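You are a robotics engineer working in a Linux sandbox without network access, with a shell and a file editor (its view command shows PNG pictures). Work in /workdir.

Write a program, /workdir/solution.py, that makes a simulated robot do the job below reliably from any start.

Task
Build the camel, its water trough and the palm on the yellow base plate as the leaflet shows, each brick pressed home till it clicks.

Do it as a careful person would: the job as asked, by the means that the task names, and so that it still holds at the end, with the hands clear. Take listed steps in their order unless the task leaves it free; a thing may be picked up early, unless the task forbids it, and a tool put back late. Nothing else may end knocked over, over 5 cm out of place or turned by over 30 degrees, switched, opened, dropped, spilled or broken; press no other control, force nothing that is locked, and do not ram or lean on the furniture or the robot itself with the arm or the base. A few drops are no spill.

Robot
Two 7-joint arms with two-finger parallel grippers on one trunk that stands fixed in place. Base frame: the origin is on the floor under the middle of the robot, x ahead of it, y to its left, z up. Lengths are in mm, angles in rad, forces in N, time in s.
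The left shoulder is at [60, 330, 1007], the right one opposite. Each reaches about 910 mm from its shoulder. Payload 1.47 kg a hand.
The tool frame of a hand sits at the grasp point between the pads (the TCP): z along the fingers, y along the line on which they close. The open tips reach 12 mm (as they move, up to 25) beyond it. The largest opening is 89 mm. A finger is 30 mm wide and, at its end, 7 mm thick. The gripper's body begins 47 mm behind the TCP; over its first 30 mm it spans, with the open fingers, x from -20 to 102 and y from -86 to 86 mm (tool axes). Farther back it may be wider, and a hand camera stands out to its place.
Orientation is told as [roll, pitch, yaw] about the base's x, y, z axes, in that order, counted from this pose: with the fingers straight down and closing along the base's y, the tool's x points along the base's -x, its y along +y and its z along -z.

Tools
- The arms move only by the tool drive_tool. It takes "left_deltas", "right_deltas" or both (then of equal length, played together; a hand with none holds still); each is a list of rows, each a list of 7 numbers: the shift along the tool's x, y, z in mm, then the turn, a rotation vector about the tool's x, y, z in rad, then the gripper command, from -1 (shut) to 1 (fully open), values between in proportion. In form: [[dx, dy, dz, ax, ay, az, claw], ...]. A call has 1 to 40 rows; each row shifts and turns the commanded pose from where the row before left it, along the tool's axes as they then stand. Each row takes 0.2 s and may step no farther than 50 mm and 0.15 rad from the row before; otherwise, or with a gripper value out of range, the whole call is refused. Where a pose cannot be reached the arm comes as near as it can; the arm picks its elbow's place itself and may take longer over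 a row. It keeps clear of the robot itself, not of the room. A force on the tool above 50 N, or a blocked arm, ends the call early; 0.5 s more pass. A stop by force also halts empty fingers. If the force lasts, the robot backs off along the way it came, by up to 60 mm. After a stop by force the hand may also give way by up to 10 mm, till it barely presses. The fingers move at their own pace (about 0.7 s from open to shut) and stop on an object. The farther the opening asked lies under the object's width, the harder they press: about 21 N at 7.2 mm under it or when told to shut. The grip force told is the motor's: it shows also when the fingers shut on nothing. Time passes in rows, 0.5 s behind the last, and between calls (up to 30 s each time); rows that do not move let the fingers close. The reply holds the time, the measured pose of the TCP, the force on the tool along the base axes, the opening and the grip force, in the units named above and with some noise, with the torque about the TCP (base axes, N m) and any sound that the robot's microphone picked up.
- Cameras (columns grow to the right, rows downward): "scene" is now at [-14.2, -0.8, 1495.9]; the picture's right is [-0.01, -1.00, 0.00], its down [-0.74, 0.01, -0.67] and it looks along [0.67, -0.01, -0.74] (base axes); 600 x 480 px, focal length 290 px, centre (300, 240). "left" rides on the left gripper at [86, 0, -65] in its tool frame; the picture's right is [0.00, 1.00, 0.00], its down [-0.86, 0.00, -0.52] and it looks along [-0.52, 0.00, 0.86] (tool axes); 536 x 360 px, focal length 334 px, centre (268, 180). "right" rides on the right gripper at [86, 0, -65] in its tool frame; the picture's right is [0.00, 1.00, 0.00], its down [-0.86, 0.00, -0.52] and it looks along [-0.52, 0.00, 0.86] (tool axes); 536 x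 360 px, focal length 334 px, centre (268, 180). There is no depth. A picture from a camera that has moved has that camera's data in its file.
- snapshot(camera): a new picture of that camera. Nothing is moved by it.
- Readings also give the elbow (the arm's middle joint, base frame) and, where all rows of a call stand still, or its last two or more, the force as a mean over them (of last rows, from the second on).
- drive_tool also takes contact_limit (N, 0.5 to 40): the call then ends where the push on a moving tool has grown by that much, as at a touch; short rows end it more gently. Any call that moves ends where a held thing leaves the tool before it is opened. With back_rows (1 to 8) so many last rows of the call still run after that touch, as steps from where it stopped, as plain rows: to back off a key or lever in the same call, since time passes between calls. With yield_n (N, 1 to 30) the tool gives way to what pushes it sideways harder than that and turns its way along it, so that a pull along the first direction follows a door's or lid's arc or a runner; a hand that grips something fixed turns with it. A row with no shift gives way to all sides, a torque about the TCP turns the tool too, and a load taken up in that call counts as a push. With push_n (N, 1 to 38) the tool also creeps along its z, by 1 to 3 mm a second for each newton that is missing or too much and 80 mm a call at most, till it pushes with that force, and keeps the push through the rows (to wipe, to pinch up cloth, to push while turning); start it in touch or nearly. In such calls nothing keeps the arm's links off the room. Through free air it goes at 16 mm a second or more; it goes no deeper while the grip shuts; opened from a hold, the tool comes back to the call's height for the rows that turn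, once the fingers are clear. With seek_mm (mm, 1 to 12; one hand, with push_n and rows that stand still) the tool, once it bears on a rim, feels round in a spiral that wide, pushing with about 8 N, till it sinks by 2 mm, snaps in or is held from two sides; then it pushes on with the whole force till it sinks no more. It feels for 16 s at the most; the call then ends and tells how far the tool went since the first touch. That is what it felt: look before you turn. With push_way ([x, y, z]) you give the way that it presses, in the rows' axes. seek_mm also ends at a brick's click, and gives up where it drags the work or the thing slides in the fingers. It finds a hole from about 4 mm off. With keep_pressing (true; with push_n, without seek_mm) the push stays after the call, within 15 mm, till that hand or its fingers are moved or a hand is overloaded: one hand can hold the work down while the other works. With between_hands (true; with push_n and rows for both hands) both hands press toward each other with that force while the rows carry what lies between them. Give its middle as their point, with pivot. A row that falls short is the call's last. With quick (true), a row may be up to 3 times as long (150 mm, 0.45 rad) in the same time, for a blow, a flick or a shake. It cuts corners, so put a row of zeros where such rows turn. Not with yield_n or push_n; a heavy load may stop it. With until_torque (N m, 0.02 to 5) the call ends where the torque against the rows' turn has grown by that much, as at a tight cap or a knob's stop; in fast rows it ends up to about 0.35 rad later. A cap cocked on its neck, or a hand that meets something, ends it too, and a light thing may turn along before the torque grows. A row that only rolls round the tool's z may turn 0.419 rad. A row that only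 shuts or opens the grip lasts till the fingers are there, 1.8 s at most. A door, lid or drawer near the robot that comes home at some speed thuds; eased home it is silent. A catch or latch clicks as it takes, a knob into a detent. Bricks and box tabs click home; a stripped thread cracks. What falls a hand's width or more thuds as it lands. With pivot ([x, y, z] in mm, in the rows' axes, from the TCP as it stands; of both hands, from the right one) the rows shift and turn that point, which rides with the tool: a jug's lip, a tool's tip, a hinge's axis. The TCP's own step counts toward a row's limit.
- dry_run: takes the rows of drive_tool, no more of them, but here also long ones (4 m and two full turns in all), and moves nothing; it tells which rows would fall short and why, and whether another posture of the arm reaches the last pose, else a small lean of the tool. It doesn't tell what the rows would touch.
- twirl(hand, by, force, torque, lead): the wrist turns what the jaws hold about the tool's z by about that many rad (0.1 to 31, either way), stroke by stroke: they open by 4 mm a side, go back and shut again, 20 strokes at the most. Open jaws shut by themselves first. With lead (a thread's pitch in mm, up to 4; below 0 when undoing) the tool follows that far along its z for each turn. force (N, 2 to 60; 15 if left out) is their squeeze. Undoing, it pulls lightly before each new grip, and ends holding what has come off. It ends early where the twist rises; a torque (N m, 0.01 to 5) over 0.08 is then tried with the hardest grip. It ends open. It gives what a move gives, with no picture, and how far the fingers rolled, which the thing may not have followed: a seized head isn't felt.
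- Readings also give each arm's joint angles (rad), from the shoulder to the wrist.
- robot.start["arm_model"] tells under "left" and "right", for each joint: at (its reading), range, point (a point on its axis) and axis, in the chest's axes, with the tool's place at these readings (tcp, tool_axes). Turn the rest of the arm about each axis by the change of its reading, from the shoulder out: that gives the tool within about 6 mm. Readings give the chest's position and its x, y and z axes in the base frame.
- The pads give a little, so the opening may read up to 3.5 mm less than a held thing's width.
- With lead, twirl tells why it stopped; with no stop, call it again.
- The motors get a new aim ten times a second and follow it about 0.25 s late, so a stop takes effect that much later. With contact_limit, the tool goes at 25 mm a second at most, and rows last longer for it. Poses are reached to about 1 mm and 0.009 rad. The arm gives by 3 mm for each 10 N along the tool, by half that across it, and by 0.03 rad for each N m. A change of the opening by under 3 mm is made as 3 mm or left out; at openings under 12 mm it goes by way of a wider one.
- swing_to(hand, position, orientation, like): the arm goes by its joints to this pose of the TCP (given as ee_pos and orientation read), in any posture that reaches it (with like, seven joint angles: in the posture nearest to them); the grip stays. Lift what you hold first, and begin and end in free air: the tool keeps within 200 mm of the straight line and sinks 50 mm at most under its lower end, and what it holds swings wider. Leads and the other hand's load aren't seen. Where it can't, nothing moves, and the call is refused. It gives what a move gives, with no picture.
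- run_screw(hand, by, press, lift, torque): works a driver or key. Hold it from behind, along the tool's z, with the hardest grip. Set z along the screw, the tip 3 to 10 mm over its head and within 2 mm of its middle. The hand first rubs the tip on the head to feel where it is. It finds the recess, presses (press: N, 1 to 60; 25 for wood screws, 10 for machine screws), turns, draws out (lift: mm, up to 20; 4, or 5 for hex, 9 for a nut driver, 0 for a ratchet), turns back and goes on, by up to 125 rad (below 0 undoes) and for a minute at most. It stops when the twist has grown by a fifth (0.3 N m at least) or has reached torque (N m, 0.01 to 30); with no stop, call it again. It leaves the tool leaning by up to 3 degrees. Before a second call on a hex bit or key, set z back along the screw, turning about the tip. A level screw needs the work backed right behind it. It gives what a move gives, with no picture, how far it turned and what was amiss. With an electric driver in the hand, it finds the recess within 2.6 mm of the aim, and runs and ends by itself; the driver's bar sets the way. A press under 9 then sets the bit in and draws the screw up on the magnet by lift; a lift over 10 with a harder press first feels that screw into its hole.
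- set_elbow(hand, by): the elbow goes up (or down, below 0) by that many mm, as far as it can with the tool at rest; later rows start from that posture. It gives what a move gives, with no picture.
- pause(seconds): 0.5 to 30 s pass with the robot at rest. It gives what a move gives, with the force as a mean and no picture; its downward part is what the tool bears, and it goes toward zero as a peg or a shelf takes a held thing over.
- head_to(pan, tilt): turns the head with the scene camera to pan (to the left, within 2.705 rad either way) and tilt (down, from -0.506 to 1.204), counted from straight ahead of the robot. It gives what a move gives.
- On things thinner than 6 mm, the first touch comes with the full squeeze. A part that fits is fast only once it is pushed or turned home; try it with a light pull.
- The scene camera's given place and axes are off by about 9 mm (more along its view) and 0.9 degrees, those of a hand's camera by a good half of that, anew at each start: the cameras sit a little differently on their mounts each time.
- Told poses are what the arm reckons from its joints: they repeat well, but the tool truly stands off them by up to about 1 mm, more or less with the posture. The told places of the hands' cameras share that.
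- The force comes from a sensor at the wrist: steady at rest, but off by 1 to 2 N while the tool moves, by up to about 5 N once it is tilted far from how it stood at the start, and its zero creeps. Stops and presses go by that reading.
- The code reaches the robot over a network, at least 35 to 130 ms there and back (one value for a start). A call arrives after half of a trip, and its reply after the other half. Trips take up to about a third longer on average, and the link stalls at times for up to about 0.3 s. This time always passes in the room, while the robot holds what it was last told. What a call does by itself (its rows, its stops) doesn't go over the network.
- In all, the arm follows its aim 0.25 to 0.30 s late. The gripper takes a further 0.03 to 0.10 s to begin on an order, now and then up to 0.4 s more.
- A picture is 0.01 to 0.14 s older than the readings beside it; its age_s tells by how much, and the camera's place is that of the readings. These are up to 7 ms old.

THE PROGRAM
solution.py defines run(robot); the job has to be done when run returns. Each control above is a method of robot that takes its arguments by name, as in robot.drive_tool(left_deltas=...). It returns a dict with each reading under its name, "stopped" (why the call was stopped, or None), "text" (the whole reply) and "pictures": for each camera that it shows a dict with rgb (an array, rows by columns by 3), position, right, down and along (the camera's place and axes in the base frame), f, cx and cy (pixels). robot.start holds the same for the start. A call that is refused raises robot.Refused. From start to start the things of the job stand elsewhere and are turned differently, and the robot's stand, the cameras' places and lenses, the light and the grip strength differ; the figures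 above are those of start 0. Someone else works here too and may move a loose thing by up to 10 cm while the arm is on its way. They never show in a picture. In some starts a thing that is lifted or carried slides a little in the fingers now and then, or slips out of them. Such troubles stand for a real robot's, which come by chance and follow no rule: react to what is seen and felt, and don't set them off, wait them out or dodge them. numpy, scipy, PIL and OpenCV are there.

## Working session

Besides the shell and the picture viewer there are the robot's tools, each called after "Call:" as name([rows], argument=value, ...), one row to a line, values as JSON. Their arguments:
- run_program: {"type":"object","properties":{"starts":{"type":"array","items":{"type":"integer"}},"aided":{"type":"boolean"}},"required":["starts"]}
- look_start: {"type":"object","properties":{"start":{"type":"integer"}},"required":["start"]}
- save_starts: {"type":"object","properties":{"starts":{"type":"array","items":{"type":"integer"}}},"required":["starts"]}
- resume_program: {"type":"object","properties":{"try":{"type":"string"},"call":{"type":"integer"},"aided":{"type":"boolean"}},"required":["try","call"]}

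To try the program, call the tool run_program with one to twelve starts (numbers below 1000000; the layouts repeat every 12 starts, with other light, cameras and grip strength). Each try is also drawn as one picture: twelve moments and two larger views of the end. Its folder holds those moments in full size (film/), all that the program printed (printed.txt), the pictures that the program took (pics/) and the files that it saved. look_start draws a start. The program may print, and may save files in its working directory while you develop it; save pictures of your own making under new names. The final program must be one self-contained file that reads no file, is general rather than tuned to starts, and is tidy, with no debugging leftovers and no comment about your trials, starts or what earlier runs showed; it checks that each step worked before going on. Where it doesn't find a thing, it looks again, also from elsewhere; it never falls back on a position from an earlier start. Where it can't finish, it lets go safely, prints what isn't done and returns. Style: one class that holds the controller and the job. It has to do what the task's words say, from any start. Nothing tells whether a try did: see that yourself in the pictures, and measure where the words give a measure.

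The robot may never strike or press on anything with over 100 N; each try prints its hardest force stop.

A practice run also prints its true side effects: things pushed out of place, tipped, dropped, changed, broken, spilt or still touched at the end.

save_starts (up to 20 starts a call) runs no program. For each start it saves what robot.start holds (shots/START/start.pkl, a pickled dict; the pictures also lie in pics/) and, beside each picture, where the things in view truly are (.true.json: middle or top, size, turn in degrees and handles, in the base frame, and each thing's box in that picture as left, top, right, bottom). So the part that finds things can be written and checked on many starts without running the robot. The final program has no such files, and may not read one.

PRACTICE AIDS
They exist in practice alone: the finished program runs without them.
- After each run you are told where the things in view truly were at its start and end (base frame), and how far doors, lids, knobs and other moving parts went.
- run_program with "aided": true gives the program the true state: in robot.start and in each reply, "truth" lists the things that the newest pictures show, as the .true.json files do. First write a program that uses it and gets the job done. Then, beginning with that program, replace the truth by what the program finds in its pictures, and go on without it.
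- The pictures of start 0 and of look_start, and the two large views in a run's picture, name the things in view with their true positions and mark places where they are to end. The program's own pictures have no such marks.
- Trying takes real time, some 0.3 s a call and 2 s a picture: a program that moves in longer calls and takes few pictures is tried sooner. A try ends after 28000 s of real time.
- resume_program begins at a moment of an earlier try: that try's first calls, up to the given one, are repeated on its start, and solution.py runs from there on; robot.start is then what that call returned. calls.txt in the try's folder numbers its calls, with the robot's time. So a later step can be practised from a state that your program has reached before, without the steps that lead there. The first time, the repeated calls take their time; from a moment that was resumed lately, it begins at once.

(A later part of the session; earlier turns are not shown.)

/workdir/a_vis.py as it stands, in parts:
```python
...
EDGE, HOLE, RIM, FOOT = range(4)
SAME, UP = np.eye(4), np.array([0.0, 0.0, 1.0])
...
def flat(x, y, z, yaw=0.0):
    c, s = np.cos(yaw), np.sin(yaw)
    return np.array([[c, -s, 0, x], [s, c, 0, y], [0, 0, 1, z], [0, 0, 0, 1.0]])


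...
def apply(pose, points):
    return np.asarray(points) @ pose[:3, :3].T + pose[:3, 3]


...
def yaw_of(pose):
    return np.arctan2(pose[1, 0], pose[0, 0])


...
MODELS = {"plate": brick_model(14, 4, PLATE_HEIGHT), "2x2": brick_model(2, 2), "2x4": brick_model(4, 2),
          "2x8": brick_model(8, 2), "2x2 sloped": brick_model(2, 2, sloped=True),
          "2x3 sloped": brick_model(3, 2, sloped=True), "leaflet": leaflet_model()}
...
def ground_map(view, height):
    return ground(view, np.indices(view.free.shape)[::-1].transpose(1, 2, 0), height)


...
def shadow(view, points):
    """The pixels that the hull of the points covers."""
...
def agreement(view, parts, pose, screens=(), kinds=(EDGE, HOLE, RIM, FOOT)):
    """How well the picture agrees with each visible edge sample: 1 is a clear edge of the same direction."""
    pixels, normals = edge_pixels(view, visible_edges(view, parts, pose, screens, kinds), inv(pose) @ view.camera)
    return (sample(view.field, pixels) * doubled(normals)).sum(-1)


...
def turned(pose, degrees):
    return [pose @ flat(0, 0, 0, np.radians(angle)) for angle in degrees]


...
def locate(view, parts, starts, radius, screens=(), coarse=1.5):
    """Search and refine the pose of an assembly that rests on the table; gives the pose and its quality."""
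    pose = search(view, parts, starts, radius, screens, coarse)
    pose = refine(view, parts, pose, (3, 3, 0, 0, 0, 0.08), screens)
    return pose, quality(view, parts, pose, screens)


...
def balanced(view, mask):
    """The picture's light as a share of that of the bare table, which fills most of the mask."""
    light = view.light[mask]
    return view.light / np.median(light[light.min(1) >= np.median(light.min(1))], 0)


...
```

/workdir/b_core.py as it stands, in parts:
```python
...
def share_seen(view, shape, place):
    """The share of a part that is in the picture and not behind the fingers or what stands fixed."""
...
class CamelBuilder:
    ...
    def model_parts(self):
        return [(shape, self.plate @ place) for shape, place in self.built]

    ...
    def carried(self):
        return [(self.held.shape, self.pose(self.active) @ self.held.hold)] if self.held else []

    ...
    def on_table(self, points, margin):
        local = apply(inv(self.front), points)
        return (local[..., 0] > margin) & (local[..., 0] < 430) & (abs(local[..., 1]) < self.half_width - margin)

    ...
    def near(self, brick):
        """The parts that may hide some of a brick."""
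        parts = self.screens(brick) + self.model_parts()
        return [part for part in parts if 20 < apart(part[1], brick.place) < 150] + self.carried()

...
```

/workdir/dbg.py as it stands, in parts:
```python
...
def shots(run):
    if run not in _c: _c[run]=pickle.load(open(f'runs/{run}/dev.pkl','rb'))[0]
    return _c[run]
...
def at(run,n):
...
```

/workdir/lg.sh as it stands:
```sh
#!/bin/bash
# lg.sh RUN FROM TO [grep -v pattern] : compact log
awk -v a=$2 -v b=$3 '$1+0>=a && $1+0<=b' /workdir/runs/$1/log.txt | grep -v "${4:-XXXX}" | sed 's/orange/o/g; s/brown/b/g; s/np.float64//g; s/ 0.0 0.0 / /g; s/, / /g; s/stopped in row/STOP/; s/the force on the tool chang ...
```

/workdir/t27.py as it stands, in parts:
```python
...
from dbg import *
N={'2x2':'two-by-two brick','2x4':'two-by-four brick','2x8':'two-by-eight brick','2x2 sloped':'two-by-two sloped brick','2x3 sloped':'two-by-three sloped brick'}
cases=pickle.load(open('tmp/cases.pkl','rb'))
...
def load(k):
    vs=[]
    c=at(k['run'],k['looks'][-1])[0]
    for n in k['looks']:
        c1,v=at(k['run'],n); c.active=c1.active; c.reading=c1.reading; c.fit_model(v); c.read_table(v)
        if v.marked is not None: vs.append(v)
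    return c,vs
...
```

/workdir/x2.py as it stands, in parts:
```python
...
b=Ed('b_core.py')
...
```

```bash
cd /workdir && ./lg.sh 017_start5 108 345 "LOOK\|model True\|survey" 200 | head -150
```

```text
 108 199.9 < pick True
 108 199.9 > line_up right way(right <b 2x2 [641.52 -212.14 740.26 21.11]> grip[0.0 0.0 33.0 180.0 0.0 0.0] cost 4)
 110 205.2 DEVDROP b 2x2 brick [598.08 14.05 828.24 0.4 57.01 -66.04]
 111 206.7 . r 3 [608.9 -11.2 845.3] F [0.4 0.1 0.0] M [-0.01 0.04 0.04] w 45.6 g 0.0 thud 
 112 208.4 > let_down
 114 210.8 > hunt <b 2x2 [641.52 -212.14 740.26 21.11]> ([597.8 14.11 827.94])
 114 210.8 > seek <b 2x2 [641.52 -212.14 740.26 21.11]> [597.8 14.11 827.94]
 124 234.6 > fit_stray (<view> <view> <view>) <b 2x2 [641.52 -212.14 740.26 21.11]> [597.8 14.11 827.94]
 124 234.6 < fit_stray False
 124 234.6 < seek False
 130 245.8 table 18 new ['<o 2x3 sloped [646.58 449.29 740.26 82.34]>'] gone [] 2.3s
 133 251.3 table 18 new ['<o 2x2 [646.61 442.76 740.26 79.94]>'] gone [] 0.9s
 133 251.3 > seek <b 2x2 [641.52 -212.14 740.26 21.11]> [840.61 41.87 752.26]
 133 251.3 < seek False
 133 251.3 > seek <b 2x2 [641.52 -212.14 740.26 21.11]> [611.7 253.4 752.26]
 136 255.5 model False [598.45 29.76 740.06 0.02 -0.01 -90.09] q 0.00
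 136 255.5 table 18 new [] gone [] 2.5s
 142 266.4 table 17 new [] gone ['<o 2x2 [719.66 258.14 740.26 10.99]>'] 1.7s
 142 266.4 > fit_stray (<view> <view> <view>) <b 2x2 [641.52 -212.14 740.26 21.11]> [611.7 253.4 752.26]
 142 266.4 < fit_stray True
 142 266.4 < seek True
 142 266.4 == ADVANCE step 2 b 2x2 brick cpu 52
 142 266.4 > hunt <o 2x2 [-80.0 0.0 25.6 0.0]>
 151 282.0 > seek <o 2x2 [-80.0 0.0 25.6 0.0]> [730.88 251.26 752.26]
 157 291.4 table 17 new [] gone ['<b 2x2 [785.2 219.85 740.26 73.93]>'] 2.3s
 160 299.1 > fit_stray (<view> <view> <view>) <o 2x2 [-80.0 0.0 25.6 0.0]> [730.88 251.26 752.26]
 160 299.1 < fit_stray True
 160 299.1 < seek True
 160 299.1 > hunt <b 2x2 [96.0 0.0 6.4 0.0]>
 163 331.4 table 18 new [] gone [] 3.0s
 166 336.6 table 19 new ['<b 2x2 [784.69 221.35 740.26 71.75]>'] gone [] 3.4s
 169 341.1 > shift <b 2x2 [720.8 257.11 738.96 0.19 -0.2 100.39] FALLEN>
 169 341.1 > pick left <b 2x2 [720.8 257.11 738.96 0.19 -0.2 100.39] FALLEN> [0.0 -2.63 38.7 -172.0 0.0 0.0] [0.0 -0.0 35.9 -180.0 0.0 0.0]
 172 347.2 table 18 new [] gone ['<o 2x2 [725.6 253.79 783.34 166.41 12.95 -82.98] FALLEN>'] 2.8s
 177 356.8 < pick True
 177 356.8 > put_down
 180 359.6 hold True [-0.36 -0.26 37.26] change [0.45 -0.3 -0.0 -0.06 -0.16 0.05] q 0.47
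 182 365.6 . l 8 [723.9 254.4 779.5] F [0.3 -0.3 -0.2] M [0.04 0.07 0.01] w 32.1 g 27.9 STOP 7 (left hand): touch
 182 365.6 > let_go left
 184 368.3 < let_go <b 2x2 [723.61 254.13 742.24 0.06 -0.07 100.82] FALLEN>
 184 368.3 < shift True
 184 368.3 == ADVANCE step 2 b 2x2 brick cpu 98
 184 368.3 > hunt <o 2x2 [-80.0 0.0 25.6 0.0]>
 187 374.6 table 18 new ['<o 2x2 [722.08 253.52 740.26 101.12]>'] gone [] 1.1s
 193 382.6 > hunt <b 2x2 [96.0 0.0 6.4 0.0]>
 202 398.7 > seek <b 2x2 [96.0 0.0 6.4 0.0]> [841.17 62.34 752.26]
 205 403.2 model False [599.24 28.49 739.8 -0.02 -0.01 -90.17] q 0.00
 205 403.2 < seek False
 205 403.2 > seek <b 2x2 [96.0 0.0 6.4 0.0]> [608.98 356.8 752.26]
 208 408.8 model False [599.24 28.49 739.8 -0.02 -0.01 -90.17] q 0.34
 208 408.8 table 17 new [] gone ['<red 2x2 [601.95 339.24 740.26 83.28]>'] 1.2s
 211 417.2 model False [599.24 28.49 739.8 -0.02 -0.01 -90.17] q 0.00
 211 417.2 table 18 new ['<red 2x2 [601.88 338.36 740.26 83.44]>'] gone [] 1.1s
 214 422.9 > fit_stray (<view> <view> <view>) <b 2x2 [96.0 0.0 6.4 0.0]> [608.98 356.8 752.26]
 214 422.9 < fit_stray False
 214 422.9 < seek False
 216 429.5 SWING left [-0.468 0.182 0.154 1.747 -0.028 1.215 -1.881] 9 -363.1 1286.1] chest position: [-0.1 -0.1 1007.1] chest axes: [[1.0 0.0 0.0] [0.0 1.0 0.0] [0.0 0.0 1.0]] head pan tilt: [-0.002 
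 225 445.2 > seek <b 2x2 [96.0 0.0 6.4 0.0]> [ 577.48 -375.36 752.26]
 228 448.5 model False [601.13 29.81 740.2 0.01 -0.0 -90.02] q 0.00
 234 461.2 model False [597.5 29.8 740.15 0.01 0.0 -90.69] q 0.00
 234 461.2 > fit_stray (<view> <view> <view>) <b 2x2 [96.0 0.0 6.4 0.0]> [ 577.48 -375.36 752.26]
 234 461.2 < fit_stray True
 234 461.2 < seek True
 234 461.2 > shift <b 2x2 [649.24 -284.66 737.11 2.45 13.62 79.34] FALLEN>
 234 461.2 > pick right <b 2x2 [649.24 -284.66 737.11 2.45 13.62 79.34] FALLEN> [0.0 0.0 37.4 180.0 0.0 0.0] [0.0 -0.0 37.4 -180.0 0.0 0.0]
 242 487.8 < pick True
 242 487.8 > put_down
 245 490.5 hold True [ 8.56 0.74 32.79] change [0.44 0.76 -3.36 0.03 12.27 -0.03] q 0.82
 245 490.5 table 17 new [] gone ['<o 2x2 [651.09 -279.66 740.26 79.51]>'] 0.2s
 247 495.3 . r 8 [581.8 -286.4 774.7] F [0.4 0.0 0.0] M [-0.01 0.06 -0.03] w 31.6 g 27.9 STOP 7 (right hand): touch
 247 495.3 > let_go right
 249 497.9 < let_go <b 2x2 [582.98 -285.26 740.84 -0.24 0.05 77.76] FALLEN>
 249 497.9 < shift True
 249 497.9 == ADVANCE step 2 b 2x2 brick cpu 133
 249 497.9 > hunt <o 2x2 [-80.0 0.0 25.6 0.0]>
 255 509.4 table 18 new ['<o 2x2 [582.78 -285.88 740.26 78.1]>'] gone [] 1.0s
 258 513.6 > hunt <b 2x2 [96.0 0.0 6.4 0.0]>
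 267 528.4 > seek <b 2x2 [96.0 0.0 6.4 0.0]> [ 595.95 -270.2 752.26]
 273 536.7 model False [596.61 30.85 739.92 -0.01 0.02 -90.05] q 0.00
 276 541.7 > fit_stray (<view> <view> <view>) <b 2x2 [96.0 0.0 6.4 0.0]> [ 595.95 -270.2 752.26]
 276 541.7 < fit_stray False
 276 541.7 < seek False
 276 541.7 > seek <b 2x2 [96.0 0.0 6.4 0.0]> [ 593.49 -374.56 752.26]
 279 575.1 model False [597.05 30.72 740.25 -0.0 0.01 -90.18] q 0.00
 282 578.8 model False [597.05 30.72 740.25 -0.0 0.01 -90.18] q 0.00
 285 584.1 model False [597.05 30.72 740.25 -0.0 0.01 -90.18] q 0.00
 285 584.1 > fit_stray (<view> <view> <view>) <b 2x2 [96.0 0.0 6.4 0.0]> [ 593.49 -374.56 752.26]
 285 584.1 < fit_stray False
 285 584.1 < seek False
 295 600.6 > seek <b 2x2 [96.0 0.0 6.4 0.0]> [613.05 251.68 752.26]
 301 608.8 table 17 new [] gone ['<o 2x2 [723.33 254.81 740.26 101.4]>'] 2.6s
 304 616.6 table 18 new ['<o 2x2 [723.05 254.63 740.26 10.77]>'] gone [] 0.8s
 304 616.6 > fit_stray (<view> <view> <view>) <b 2x2 [96.0 0.0 6.4 0.0]> [613.05 251.68 752.26]
 304 616.6 < fit_stray False
 304 616.6 < seek False
 304 616.6 > seek <b 2x2 [96.0 0.0 6.4 0.0]> [726.59 239.64 752.26]
 310 655.4 table 17 new [] gone ['<b 2x2 [784.75 219.89 740.26 73.84]>'] 1.3s
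 313 662.2 > fit_stray (<view> <view> <view>) <b 2x2 [96.0 0.0 6.4 0.0]> [726.59 239.64 752.26]
 313 662.2 < fit_stray True
 313 662.2 < seek True
 313 662.2 > shift <b 2x2 [785.72 224.3 742.71 1.31 10.12 -107.99] FALLEN>
 313 662.2 > pick left <b 2x2 [785.72 224.3 742.71 1.31 10.12 -107.99] FALLEN> [-4.6 0.0 29.63 180.0 10.0 0.0] [9.67 -0.0 28.38 -180.0 10.0 0.0]
 316 682.7 table 18 new ['<b 2x2 [872.81 233.09 740.26 54.84]>'] gone ['<b 2x2 [785.72 224.3 742.71 1.31 10.12 -107.99] FALLEN>'] 1.0s
 316 682.7 > hunt <b 2x2 [785.72 224.3 742.71 1.31 10.12 -107.99] FALLEN> ([785.72 224.3 742.71])
 316 682.7 > seek <b 2x2 [785.72 224.3 742.71 1.31 10.12 -107.99] FALLEN> [785.72 224.3 742.71]
 325 700.9 > fit_stray (<view> <view> <view>) <b 2x2 [785.72 224.3 742.71 1.31 10.12 -107.99] FALLEN> [785.72 224.3 742.71]
 325 700.9 < fit_stray True
 325 700.9 < seek True
 325 700.9 < pick False
 325 700.9 < shift True
 325 700.9 == ADVANCE step 2 b 2x2 brick cpu 293
 325 700.9 > shift <b 2x2 [824.24 138.7 781.04 -82.97 -32.94 -148.23] FALLEN>
 325 700.9 < shift False
 325 700.9 > pick left <b 2x2 [556.07 195.2 740.26 -8.98]> [0.0 0.0 33.0 180.0 0.0 -90.0] [0.0 -0.0 33.0 180.0 0.0 -90.0]
 333 741.0 < pick True
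 333 741.0 > line_up left way(left <b 2x2 [555.5 195.91 740.26 -9.88]> grip[0.0 0.0 33.0 180.0 0.0 -90.0] cost 0)
 336 743.9 hold True [ 0.64 -0.14 32.14] change [-0.34 -0.13 0.21 0.01 0.33 -0.03] q 0.60
 339 747.1 hold True [ 0.49 -0.13 32.38] change [-0.3 0.01 0.24 -0.0 0.29 -0.01] q 0.63
 339 747.1 < line_up True
 339 747.1 > press left [598.35 46.49 778.37 179.96 0.56 -90.12]
 340 748.9 . l 1 REL[-0.11 -0.44 -10.23 0.22 -0.24 0.27] F [0.1 -0.1 0.0] M [0.0 0.02 0.02] w 31.6 g 27.9 
 341 749.8 . l 1 REL[-0.48 -0.45 -6.83 0.22 -0.24 0.27] F [0.3 0.0 0.1] M [-0.01 0.06 0.02] w 31.6 g 28.2 
 342 750.6 . l 1 REL[-0.47 0.65 -5.83 0.27 -0.24 0.21] F [-0.1 0.1 0.1] M [-0.03 -0.01 0.02] w 31.6 g 27.9 
 343 751.5 . l 1 REL[0.74 0.55 -4.84 0.28 -0.24 0.27] F [0.1 0.4 0.2] M [-0.08 0.02 0.02] w 31.6 g 27.5 
 344 752.4 . l 1 REL[0.35 0.45 -4.24 0.22 -0.13 0.27] F [0.1 0.0 0.4] M [-0.02 0.05 0.02] w 31.6 g 27.9 
 345 753.3 . l 1 REL[0.15 -0.75 -3.94 0.27 -0.13 0.16] F [-0.7 0.5 3.7] M [-0.02 0.09 0.02] w 31.6 g 28.0 
```

```bash
cd /workdir && cat > tr.py <<'EOF'
"truth of tilted / far things at each look"
import sys,pickle
run=sys.argv[1]; a,b=int(sys.argv[2]),int(sys.argv[3]); key=sys.argv[4]
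S=pickle.load(open(f'runs/{run}/dev.pkl','rb'))[0]; last=None
for n,hand,T,w,st,truth in S:
    if a<=n<=b and truth:
        o=[(t['centre'],t.get('tilt'),t.get('turn',t.get('yaw'))) for t in truth if key in t['name'] and 'centre' in t and (len(sys.argv)>5 or t.get('tilt',0)>3 or t['centre'][2]<740)]
        if o and o!=last: print(n,o); last=o
EOF
python tr.py 017_start10 440 1600 eight all| head -20; echo; python tr.py 017_start5 100 520 "brown" | head; python dbg.py 017_start10 "[450,453,456,459,465]" 3 1.1
```

```text
450 [([139.0, -410.0, 16.0], 90, 156.0)]

118 [([-146.0, -563.0, 12.0], 0, 53.0)]
```

View /workdir/tmp/m.png

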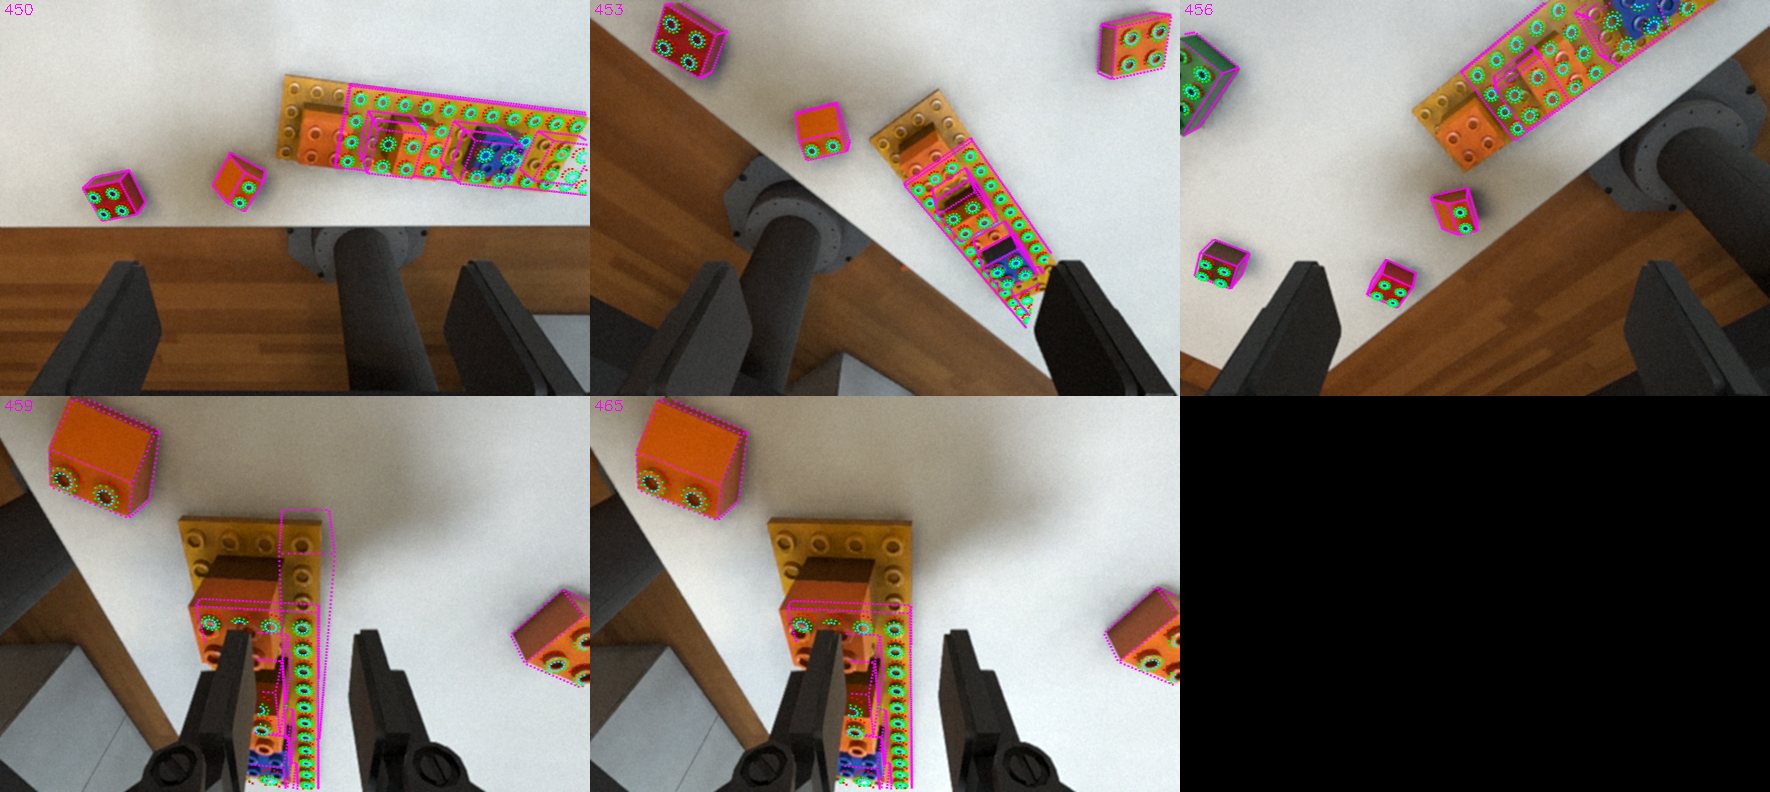

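```bash
cd /workdir && ./lg.sh 017_start2 468 545 "LOOK\|model True\|survey\|seek\|hunt" 220 | head -60; python tr.py 017_start2 468 600 sloped | head; python dbg.py 017_start5 "[142,157,208,301,310]" 3 1.1
```

```text
 468 781.5 < pick True
 468 781.5 > line_up left way(left <o 2x2 sloped [658.66 228.97 740.16 94.13]> grip[-2.0 -0.0 29.0 180.0 0.0 180.0] cost 0)
 470 785.4 DEVDROP o 2x2 sloped brick [618.72 147.29 864.87 0.0 -56.89 90.41]
 471 786.8 . l 3 [618.8 122.1 878.5] F [0.8 -0.1 0.3] M [-0.06 0.01 0.11] w 45.6 g 0.1 thud 
 472 788.4 > let_down
 483 807.1 table 13 new [] gone [] 2.1s
 483 807.1 > fit_stray (<view> <view> <view>) <o 2x2 sloped [658.66 228.97 740.16 94.13]> [618.78 147.09 864.97]
 483 807.1 < fit_stray True
 483 807.1 == ADVANCE step 7 o 2x2 sloped brick cpu 186
 483 807.1 > shift <b 2x2 [568.68 -463.8 746.1 -168.7 -25.83 71.77] FALLEN>
 483 807.1 < shift False
 483 807.1 > shift <o 2x2 sloped [640.48 144.72 754.85 -179.49 39.98 -5.04] FALLEN>
 483 807.1 > pick left <o 2x2 sloped [640.48 144.72 754.85 -179.49 39.98 -5.04] FALLEN> [-2.43 -2.63 -19.09 -8.0 30.0 -0.0] [-6.15 0.0 15.7 0.0 -30.0 -0.0]
 486 830.4 table 14 new [] gone [] 4.9s
 491 839.8 < pick True
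 491 839.8 > put_down
 494 846.8 hold True [-9.85 0.19 16.77] change [-1.97 0.22 -0.11 0.14 0.12 -0.1] q 0.91
 496 852.4 . l 8 [622.3 193.2 769.5] F [0.5 0.2 0.9] M [-0.06 0.08 0.04] w 32.4 g 27.7 STOP 7 (left hand): touch
 496 852.4 > let_go left
 498 854.8 < let_go <o 2x2 sloped [637.15 202.84 761.45 -179.14 65.0 -146.75] FALLEN>
 501 859.1 table 13 new [] gone [] 2.8s
 504 866.5 table 13 new [] gone [] 2.6s
 507 872.5 > fit_stray (<view> <view> <view>) <o 2x2 sloped [637.15 202.84 761.45 -179.14 65.0 -146.75] FALLEN> [635.78 202.83 760.27]
 507 872.5 < fit_stray True
 507 872.5 < shift True
 507 872.5 == ADVANCE step 7 o 2x2 sloped brick cpu 208
 507 872.5 > shift <b 2x2 [568.68 -463.8 746.1 -168.7 -25.83 71.77] FALLEN>
 507 872.5 < shift False
 507 872.5 > shift <o 2x2 sloped [637.49 200.67 754.48 -179.51 40.17 -144.04] FALLEN>
 507 872.5 > pick left <o 2x2 sloped [637.49 200.67 754.48 -179.51 40.17 -144.04] FALLEN> [-2.52 -0.0 -16.67 -0.0 30.0 -0.0] [-6.15 0.0 15.7 0.0 -30.0 -0.0]
 515 896.2 < pick True
 515 896.2 > put_down
 518 899.1 hold True [-5.85 -0.27 15.58] change [0.48 -0.26 -0.1 0.06 0.05 -0.0] q 0.93
 520 903.9 . l 8 [624.2 195.3 769.5] F [0.6 0.2 0.7] M [-0.05 0.05 0.05] w 31.6 g 27.9 STOP 8 (left hand): touch
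 520 903.9 > let_go left
 522 906.4 < let_go <o 2x2 sloped [635.91 202.47 760.1 179.67 64.95 -147.83] FALLEN>
 531 922.1 > fit_stray (<view> <view> <view>) <o 2x2 sloped [635.91 202.47 760.1 179.67 64.95 -147.83] FALLEN> [635.78 202.83 760.34]
 531 922.1 < fit_stray True
 531 922.1 < shift True
 531 922.1 == ADVANCE step 7 o 2x2 sloped brick cpu 223
 531 922.1 > shift <b 2x2 [568.68 -463.8 746.1 -168.7 -25.83 71.77] FALLEN>
 531 922.1 < shift False
 531 922.1 > shift <o 2x2 sloped [636.68 201.29 754.29 -179.32 40.16 -154.31] FALLEN>
 531 922.1 > pick left <o 2x2 sloped [636.68 201.29 754.29 -179.32 40.16 -154.31] FALLEN> [-2.52 -0.0 -16.67 -0.0 30.0 -0.0] [-6.15 0.0 15.7 0.0 -30.0 -0.0]
 539 946.2 < pick True
 539 946.2 > put_down
 542 949.3 hold True [-6.52 -0.1 15.37] change [-0.9 -0.09 -0.27 0.02 -0.01 0.03] q 0.93
 544 954.1 . l 8 [624.1 195.7 769.8] F [0.7 0.3 0.6] M [-0.07 0.07 0.04] w 31.6 g 27.9 STOP 8 (left hand): touch
 544 954.1 > let_go left
477 [([633.0, 146.0, 746.0], 140, -5.0)]
494 [([624.0, 195.0, 793.0], 115, -148.0)]
501 [([643.0, 206.0, 746.0], 140, -145.0)]
518 [([621.0, 194.0, 792.0], 115, -148.0)]
525 [([643.0, 205.0, 746.0], 140, -155.0)]
542 [([622.0, 195.0, 793.0], 115, -148.0)]
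549 [([645.0, 208.0, 746.0], 140, -151.0)]
566 [([623.0, 195.0, 793.0], 120, -149.0)]
573 [([641.0, 204.0, 746.0], 140, -149.0)]
590 [([621.0, 194.0, 793.0], 115, -148.0)]
```

View /workdir/tmp/m.png

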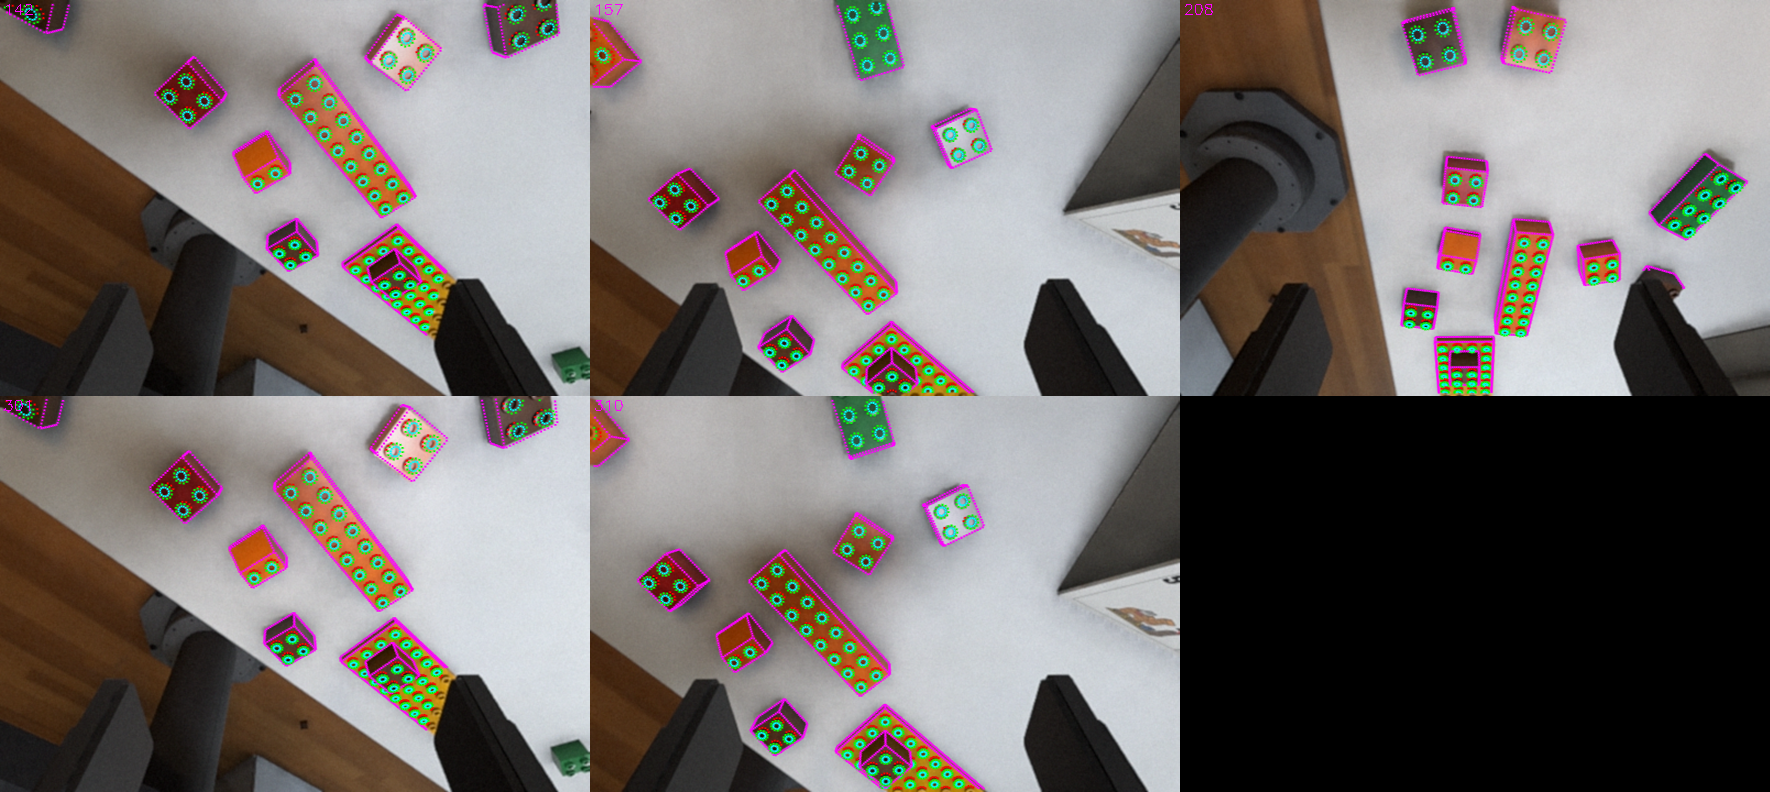

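```bash
cd /workdir && cat > t34.py <<'EOF'
"upright fits with weak holes: truly upright or toppled? features"
from dbg import *
import os
out=[]
for run in sys.argv[1:]:
    S=shots(run); seen=set()
    for n,hand,T,w,st,truth in S:
        if not truth or st['leaflet'] is None or n<60: continue
        cand=[b for b in st['loose'] if not b.fallen and norm(b.place[:3,3]-apply(T,(86,0,-65)))<325]
        # toppled truths near camera
        top=[t for t in truth if t.get('tilt',0)>60 and 'centre' in t and 735<t['centre'][2]<760 and norm(t['centre']-apply(T,(86,0,-65)))<325 and 'two-by-two' in t['name']]
        key=(tuple((T[:3,3]/5).round()),round(yaw_of(T),1),len(top))
        if key in seen or not(cand or top): continue
        seen.add(key)
        c,v=at(run,n)
        v.fixed=c.model_parts()+c.carried()+[('leaflet',c.leaflet)]
        items=[(b.shape,turned(b.place,(0,-3,3)),4,c.near(b),b.colour) for b in cand]
        items+=[('2x2',turned(flat(*t['centre'][:2],c.table),range(0,90,6)),14,c.carried(),'T%d'%t['tilt']) for t in top]
        for shape,starts,r,scr,label in items:
            if share_seen(v,shape,starts[0])<0.8: continue
            P=[(shape,SAME)]
            pose,score=locate(v,P,starts,r,scr)
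            if label[0]!='T':
                t=min(truth,key=lambda t:norm(np.subtract(t.get('centre',(0,0,0))[:2],pose[:2,3])))
                if norm(np.subtract(t.get('centre',(0,0,0))[:2],pose[:2,3]))>4 or t.get('tilt',0)>3: continue
            holes=agreement(v,P,pose,scr,(HOLE,))
            if len(holes)<=8: continue
            if holes.mean()>0.55 and score>0.45: out.append((run,n,label,score,holes.mean())); continue
            topm=shadow(v,apply(pose,MODELS[shape].corners[MODELS[shape].corners[:,2]>19]))&(v.free>0)
            sh=balanced(v,(v.free>0)&c.on_table(ground_map(v,c.table),8))
            L=np.median(sh[topm],0)
            print(run[1:].replace('_start','_'),n,label,shape,'d %.0f q %.2f holes %.2f rim %.2f edge %.2f'%(norm(v.camera[:3,3]-pose[:3,3]),score,holes.mean(),agreement(v,P,pose,scr,(RIM,FOOT)).mean(),agreement(v,P,pose,scr,(EDGE,)).mean()),'top',L.round(2),flush=True)
print('good',len(out),[o for o in out if o[2][0]=='T'])
EOF
(timeout 500 python t34.py 017_start5 017_start0 016_start0 016_start9 > tmp/a1.txt 2>&1 & timeout 500 python t34.py 017_start6 016_start3 016_start2 016_start10 > tmp/a2.txt 2>&1; wait); cat tmp/a1.txt tmp/a2.txt | grep -v " T[0-9]" | awk '{print}' | sort -k10 -n | head -50; echo; cat tmp/a1.txt tmp/a2.txt | grep " T[0-9]" | awk '$8>0.38' | sort -k8 -n -r | head -40
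```

```text
16_0 362 orange 2x2 sloped d 218 q 0.67 holes 0.53 rim 0.48 edge 0.79 top [0.77 0.19 0.03]
17_0 260 orange 2x2 sloped d 283 q 0.68 holes 0.44 rim 0.54 edge 0.79 top [0.78 0.2  0.04]
17_5 411 orange 2x2 sloped d 297 q 0.70 holes 0.55 rim 0.45 edge 0.80 top [0.79 0.19 0.02]
good 229 []
good 229 []
17_5 319 brown 2x2 d 288 q 0.59 holes 0.26 rim 0.55 edge 0.92 top [0.27 0.18 0.16]
17_5 322 brown 2x2 d 293 q 0.61 holes 0.27 rim 0.64 edge 0.77 top [0.33 0.25 0.24]
17_5 157 brown 2x2 d 293 q 0.57 holes 0.29 rim 0.73 edge 0.62 top [0.82 0.78 0.82]
16_9 228 brown 2x2 d 301 q 0.41 holes 0.30 rim 0.11 edge 0.67 top [0.25 0.12 0.06]
17_5 310 brown 2x2 d 291 q 0.53 holes 0.31 rim 0.72 edge 0.54 top [0.86 0.82 0.86]
16_10 262 orange 2x2 d 290 q 0.66 holes 0.35 rim 0.72 edge 0.85 top [1.1  0.56 0.48]
16_10 469 orange 2x2 d 265 q 0.56 holes 0.37 rim 0.36 edge 0.86 top [0.84 0.22 0.03]
16_10 564 orange 2x2 d 262 q 0.57 holes 0.37 rim 0.37 edge 0.84 top [0.85 0.22 0.03]
16_2 379 brown 2x2 d 320 q 0.70 holes 0.37 rim 0.81 edge 0.79 top [0.46 0.38 0.38]
16_10 259 orange 2x2 d 293 q 0.62 holes 0.42 rim 0.54 edge 0.76 top [0.98 0.35 0.2 ]
16_2 357 brown 2x2 d 308 q 0.70 holes 0.43 rim 0.71 edge 0.84 top [0.33 0.25 0.25]
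17_5 142 orange 2x2 d 276 q 0.73 holes 0.43 rim 0.86 edge 0.79 top [1.24 0.76 0.67]
17_5 208 red 2x2 d 299 q 0.69 holes 0.43 rim 0.64 edge 0.86 top [0.67 0.16 0.18]
17_5 301 orange 2x2 d 277 q 0.73 holes 0.44 rim 0.86 edge 0.79 top [1.22 0.73 0.64]
16_2 80 brown 2x2 d 305 q 0.73 holes 0.45 rim 0.78 edge 0.81 top [0.32 0.23 0.21]
16_2 504 brown 2x2 d 310 q 0.72 holes 0.48 rim 0.67 edge 0.84 top [0.26 0.17 0.16]
16_2 104 brown 2x2 d 310 q 0.73 holes 0.49 rim 0.78 edge 0.80 top [0.31 0.21 0.18]
16_2 94 brown 2x2 d 205 q 0.61 holes 0.49 rim 0.41 edge 0.80 top [0.14 0.07 0.03]
17_5 325 brown 2x2 d 295 q 0.66 holes 0.49 rim 0.46 edge 0.87 top [0.17 0.09 0.06]
16_2 214 brown 2x2 d 315 q 0.73 holes 0.50 rim 0.77 edge 0.80 top [0.32 0.22 0.2 ]
16_2 382 brown 2x2 d 310 q 0.73 holes 0.50 rim 0.70 edge 0.84 top [0.24 0.17 0.15]
16_2 407 brown 2x2 d 311 q 0.73 holes 0.50 rim 0.69 edge 0.85 top [0.25 0.17 0.15]
16_2 451 brown 2x2 d 327 q 0.73 holes 0.52 rim 0.68 edge 0.87 top [0.21 0.13 0.11]
17_5 307 orange 2x2 d 292 q 0.64 holes 0.54 rim 0.45 edge 0.80 top [0.89 0.25 0.09]
16_2 128 brown 2x2 d 276 q 0.66 holes 0.55 rim 0.69 edge 0.70 top [0.27 0.19 0.17]

16_2 448 T180 2x2 d 297 q 0.58 holes 0.17 rim 0.32 edge 0.88 top [0.02 0.04 0.15]
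16_2 256 T180 2x2 d 295 q 0.58 holes 0.20 rim 0.35 edge 0.87 top [0.03 0.06 0.2 ]
16_2 107 T180 2x2 d 298 q 0.58 holes 0.12 rim 0.35 edge 0.89 top [0.01 0.03 0.13]
16_2 307 T180 2x2 d 298 q 0.57 holes 0.20 rim 0.37 edge 0.83 top [0.01 0.04 0.18]
16_0 511 T180 2x2 d 294 q 0.57 holes 0.17 rim 0.32 edge 0.86 top [0.47 0.1  0.02]
16_2 301 T180 2x2 d 298 q 0.56 holes 0.15 rim 0.33 edge 0.86 top [0.03 0.06 0.2 ]
16_2 262 T180 2x2 d 296 q 0.56 holes 0.17 rim 0.33 edge 0.84 top [0.01 0.04 0.19]
16_2 332 T180 2x2 d 286 q 0.55 holes 0.20 rim 0.31 edge 0.89 top [0.01 0.03 0.16]
16_2 286 T180 2x2 d 291 q 0.55 holes 0.09 rim 0.29 edge 0.89 top [0.01 0.03 0.14]
16_2 217 T180 2x2 d 297 q 0.55 holes 0.15 rim 0.36 edge 0.89 top [0.01 0.04 0.18]
16_2 170 T180 2x2 d 296 q 0.55 holes 0.14 rim 0.37 edge 0.89 top [0.01 0.03 0.17]
16_2 128 T180 2x2 d 296 q 0.55 holes 0.14 rim 0.36 edge 0.89 top [0.01 0.04 0.17]
16_10 632 T180 2x2 d 190 q 0.55 holes 0.08 rim 0.30 edge 0.90 top [0.38 0.08 0.01]
16_10 626 T180 2x2 d 189 q 0.55 holes 0.08 rim 0.31 edge 0.89 top [0.36 0.08 0.01]
16_0 532 T179 2x2 d 294 q 0.55 holes 0.14 rim 0.29 edge 0.85 top [0.45 0.1  0.02]
16_0 490 T180 2x2 d 290 q 0.55 holes 0.15 rim 0.27 edge 0.87 top [0.43 0.1  0.03]
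16_0 443 T180 2x2 d 294 q 0.55 holes 0.14 rim 0.30 edge 0.87 top [0.44 0.1  0.02]
16_2 376 T180 2x2 d 300 q 0.54 holes 0.07 rim 0.28 edge 0.87 top [0.05 0.08 0.22]
16_2 351 T180 2x2 d 301 q 0.54 holes 0.08 rim 0.27 edge 0.88 top [0.04 0.08 0.23]
16_2 326 T180 2x2 d 301 q 0.54 holes 0.09 rim 0.29 edge 0.87 top [0.05 0.08 0.24]
16_2 241 T180 2x2 d 291 q 0.54 holes 0.09 rim 0.25 edge 0.88 top [0.01 0.02 0.12]
16_10 619 T180 2x2 d 304 q 0.54 holes 0.06 rim 0.30 edge 0.86 top [0.61 0.16 0.04]
16_10 571 T180 2x2 d 297 q 0.54 holes 0.08 rim 0.29 edge 0.86 top [0.55 0.14 0.04]
16_10 476 T180 2x2 d 297 q 0.54 holes 0.06 rim 0.31 edge 0.86 top [0.54 0.15 0.05]
16_10 438 T180 2x2 d 298 q 0.54 holes 0.06 rim 0.32 edge 0.86 top [0.55 0.14 0.05]
16_0 574 T180 2x2 d 294 q 0.54 holes 0.14 rim 0.27 edge 0.85 top [0.45 0.1  0.02]
16_0 396 T180 2x2 d 293 q 0.54 holes 0.16 rim 0.35 edge 0.87 top [0.41 0.09 0.02]
16_0 369 T180 2x2 d 292 q 0.54 holes 0.13 rim 0.29 edge 0.84 top [0.25 0.05 0.01]
16_2 525 T180 2x2 d 296 q 0.53 holes 0.18 rim 0.29 edge 0.83 top [0.02 0.05 0.2 ]
16_2 410 T180 2x2 d 173 q 0.53 holes 0.13 rim 0.24 edge 0.94 top [0.   0.   0.03]
16_2 382 T180 2x2 d 292 q 0.53 holes 0.20 rim 0.34 edge 0.94 top [0.03 0.06 0.23]
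16_2 280 T180 2x2 d 307 q 0.53 holes 0.08 rim 0.26 edge 0.87 top [0.04 0.07 0.19]
16_2 235 T180 2x2 d 307 q 0.53 holes 0.07 rim 0.27 edge 0.87 top [0.04 0.07 0.19]
16_2 122 T180 2x2 d 296 q 0.53 holes 0.10 rim 0.30 edge 0.90 top [0.04 0.07 0.22]
16_10 595 T180 2x2 d 289 q 0.53 holes 0.15 rim 0.31 edge 0.87 top [0.53 0.16 0.08]
16_10 230 T180 2x2 d 301 q 0.53 holes 0.06 rim 0.30 edge 0.86 top [0.56 0.15 0.03]
16_0 556 T179 2x2 d 166 q 0.53 holes 0.18 rim 0.25 edge 0.90 top [0.16 0.03 0.01]
16_0 440 T180 2x2 d 294 q 0.53 holes 0.11 rim 0.27 edge 0.84 top [0.27 0.05 0.01]
16_0 437 T180 2x2 d 294 q 0.53 holes 0.07 rim 0.25 edge 0.87 top [0.27 0.06 0.01]
16_0 393 T180 2x2 d 295 q 0.53 holes 0.12 rim 0.31 edge 0.82 top [0.27 0.05 0.01]
```

```bash
cd /workdir && cat tmp/a1.txt tmp/a2.txt | grep " T[0-9]" | awk '$8>0.40{printf "%.2f %s\n",$10+$12,$0}' | sort -n -r | head -12;  cat tmp/a1.txt tmp/a2.txt | grep " T[0-9]" | awk '{print $3}' | sort | uniq -c; cat tmp/a1.txt tmp/a2.txt | grep " T[0-9]" | grep -v "T1[78]" | sort -k8 -n -r | head -8
```

```text
0.68 16_10 343 T180 2x2 d 297 q 0.50 holes 0.33 rim 0.35 edge 0.68 top [0.56 0.15 0.04]
0.57 16_2 307 T180 2x2 d 298 q 0.57 holes 0.20 rim 0.37 edge 0.83 top [0.01 0.04 0.18]
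0.55 16_2 379 T180 2x2 d 295 q 0.47 holes 0.27 rim 0.28 edge 0.66 top [0.14 0.19 0.37]
0.55 16_2 256 T180 2x2 d 295 q 0.58 holes 0.20 rim 0.35 edge 0.87 top [0.03 0.06 0.2 ]
0.54 16_2 382 T180 2x2 d 292 q 0.53 holes 0.20 rim 0.34 edge 0.94 top [0.03 0.06 0.23]
0.51 16_2 332 T180 2x2 d 286 q 0.55 holes 0.20 rim 0.31 edge 0.89 top [0.01 0.03 0.16]
0.51 16_2 217 T180 2x2 d 297 q 0.55 holes 0.15 rim 0.36 edge 0.89 top [0.01 0.04 0.18]
0.51 16_2 170 T180 2x2 d 296 q 0.55 holes 0.14 rim 0.37 edge 0.89 top [0.01 0.03 0.17]
0.51 16_0 396 T180 2x2 d 293 q 0.54 holes 0.16 rim 0.35 edge 0.87 top [0.41 0.09 0.02]
0.50 16_2 407 T180 2x2 d 293 q 0.51 holes 0.17 rim 0.33 edge 0.94 top [0.03 0.07 0.24]
0.50 16_2 357 T180 2x2 d 293 q 0.51 holes 0.18 rim 0.32 edge 0.93 top [0.03 0.07 0.24]
0.50 16_2 262 T180 2x2 d 296 q 0.56 holes 0.17 rim 0.33 edge 0.84 top [0.01 0.04 0.19]
      4 T128
      5 T179
    135 T180
     16 T90
16_10 717 T128 2x2 d 292 q 0.39 holes -0.03 rim 0.17 edge 0.71 top [0.93 0.24 0.02]
16_10 723 T128 2x2 d 292 q 0.38 holes -0.04 rim 0.11 edge 0.73 top [0.81 0.23 0.02]
17_0 260 T90 2x2 d 165 q 0.32 holes 0.08 rim 0.29 edge 0.48 top [0.19 0.04 0.01]
16_2 80 T90 2x2 d 293 q 0.32 holes 0.11 rim 0.11 edge 0.52 top [0.24 0.34 0.8 ]
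16_9 246 T90 2x2 d 304 q 0.29 holes 0.07 rim 0.08 edge 0.55 top [1.2  0.33 0.05]
16_9 243 T90 2x2 d 291 q 0.28 holes 0.03 rim 0.22 edge 0.53 top [1.36 0.66 0.54]
17_0 251 T90 2x2 d 288 q 0.27 holes 0.04 rim 0.08 edge 0.48 top [0.51 0.13 0.03]
16_9 249 T90 2x2 d 294 q 0.27 holes 0.13 rim 0.09 edge 0.43 top [1.17 0.55 0.39]
```

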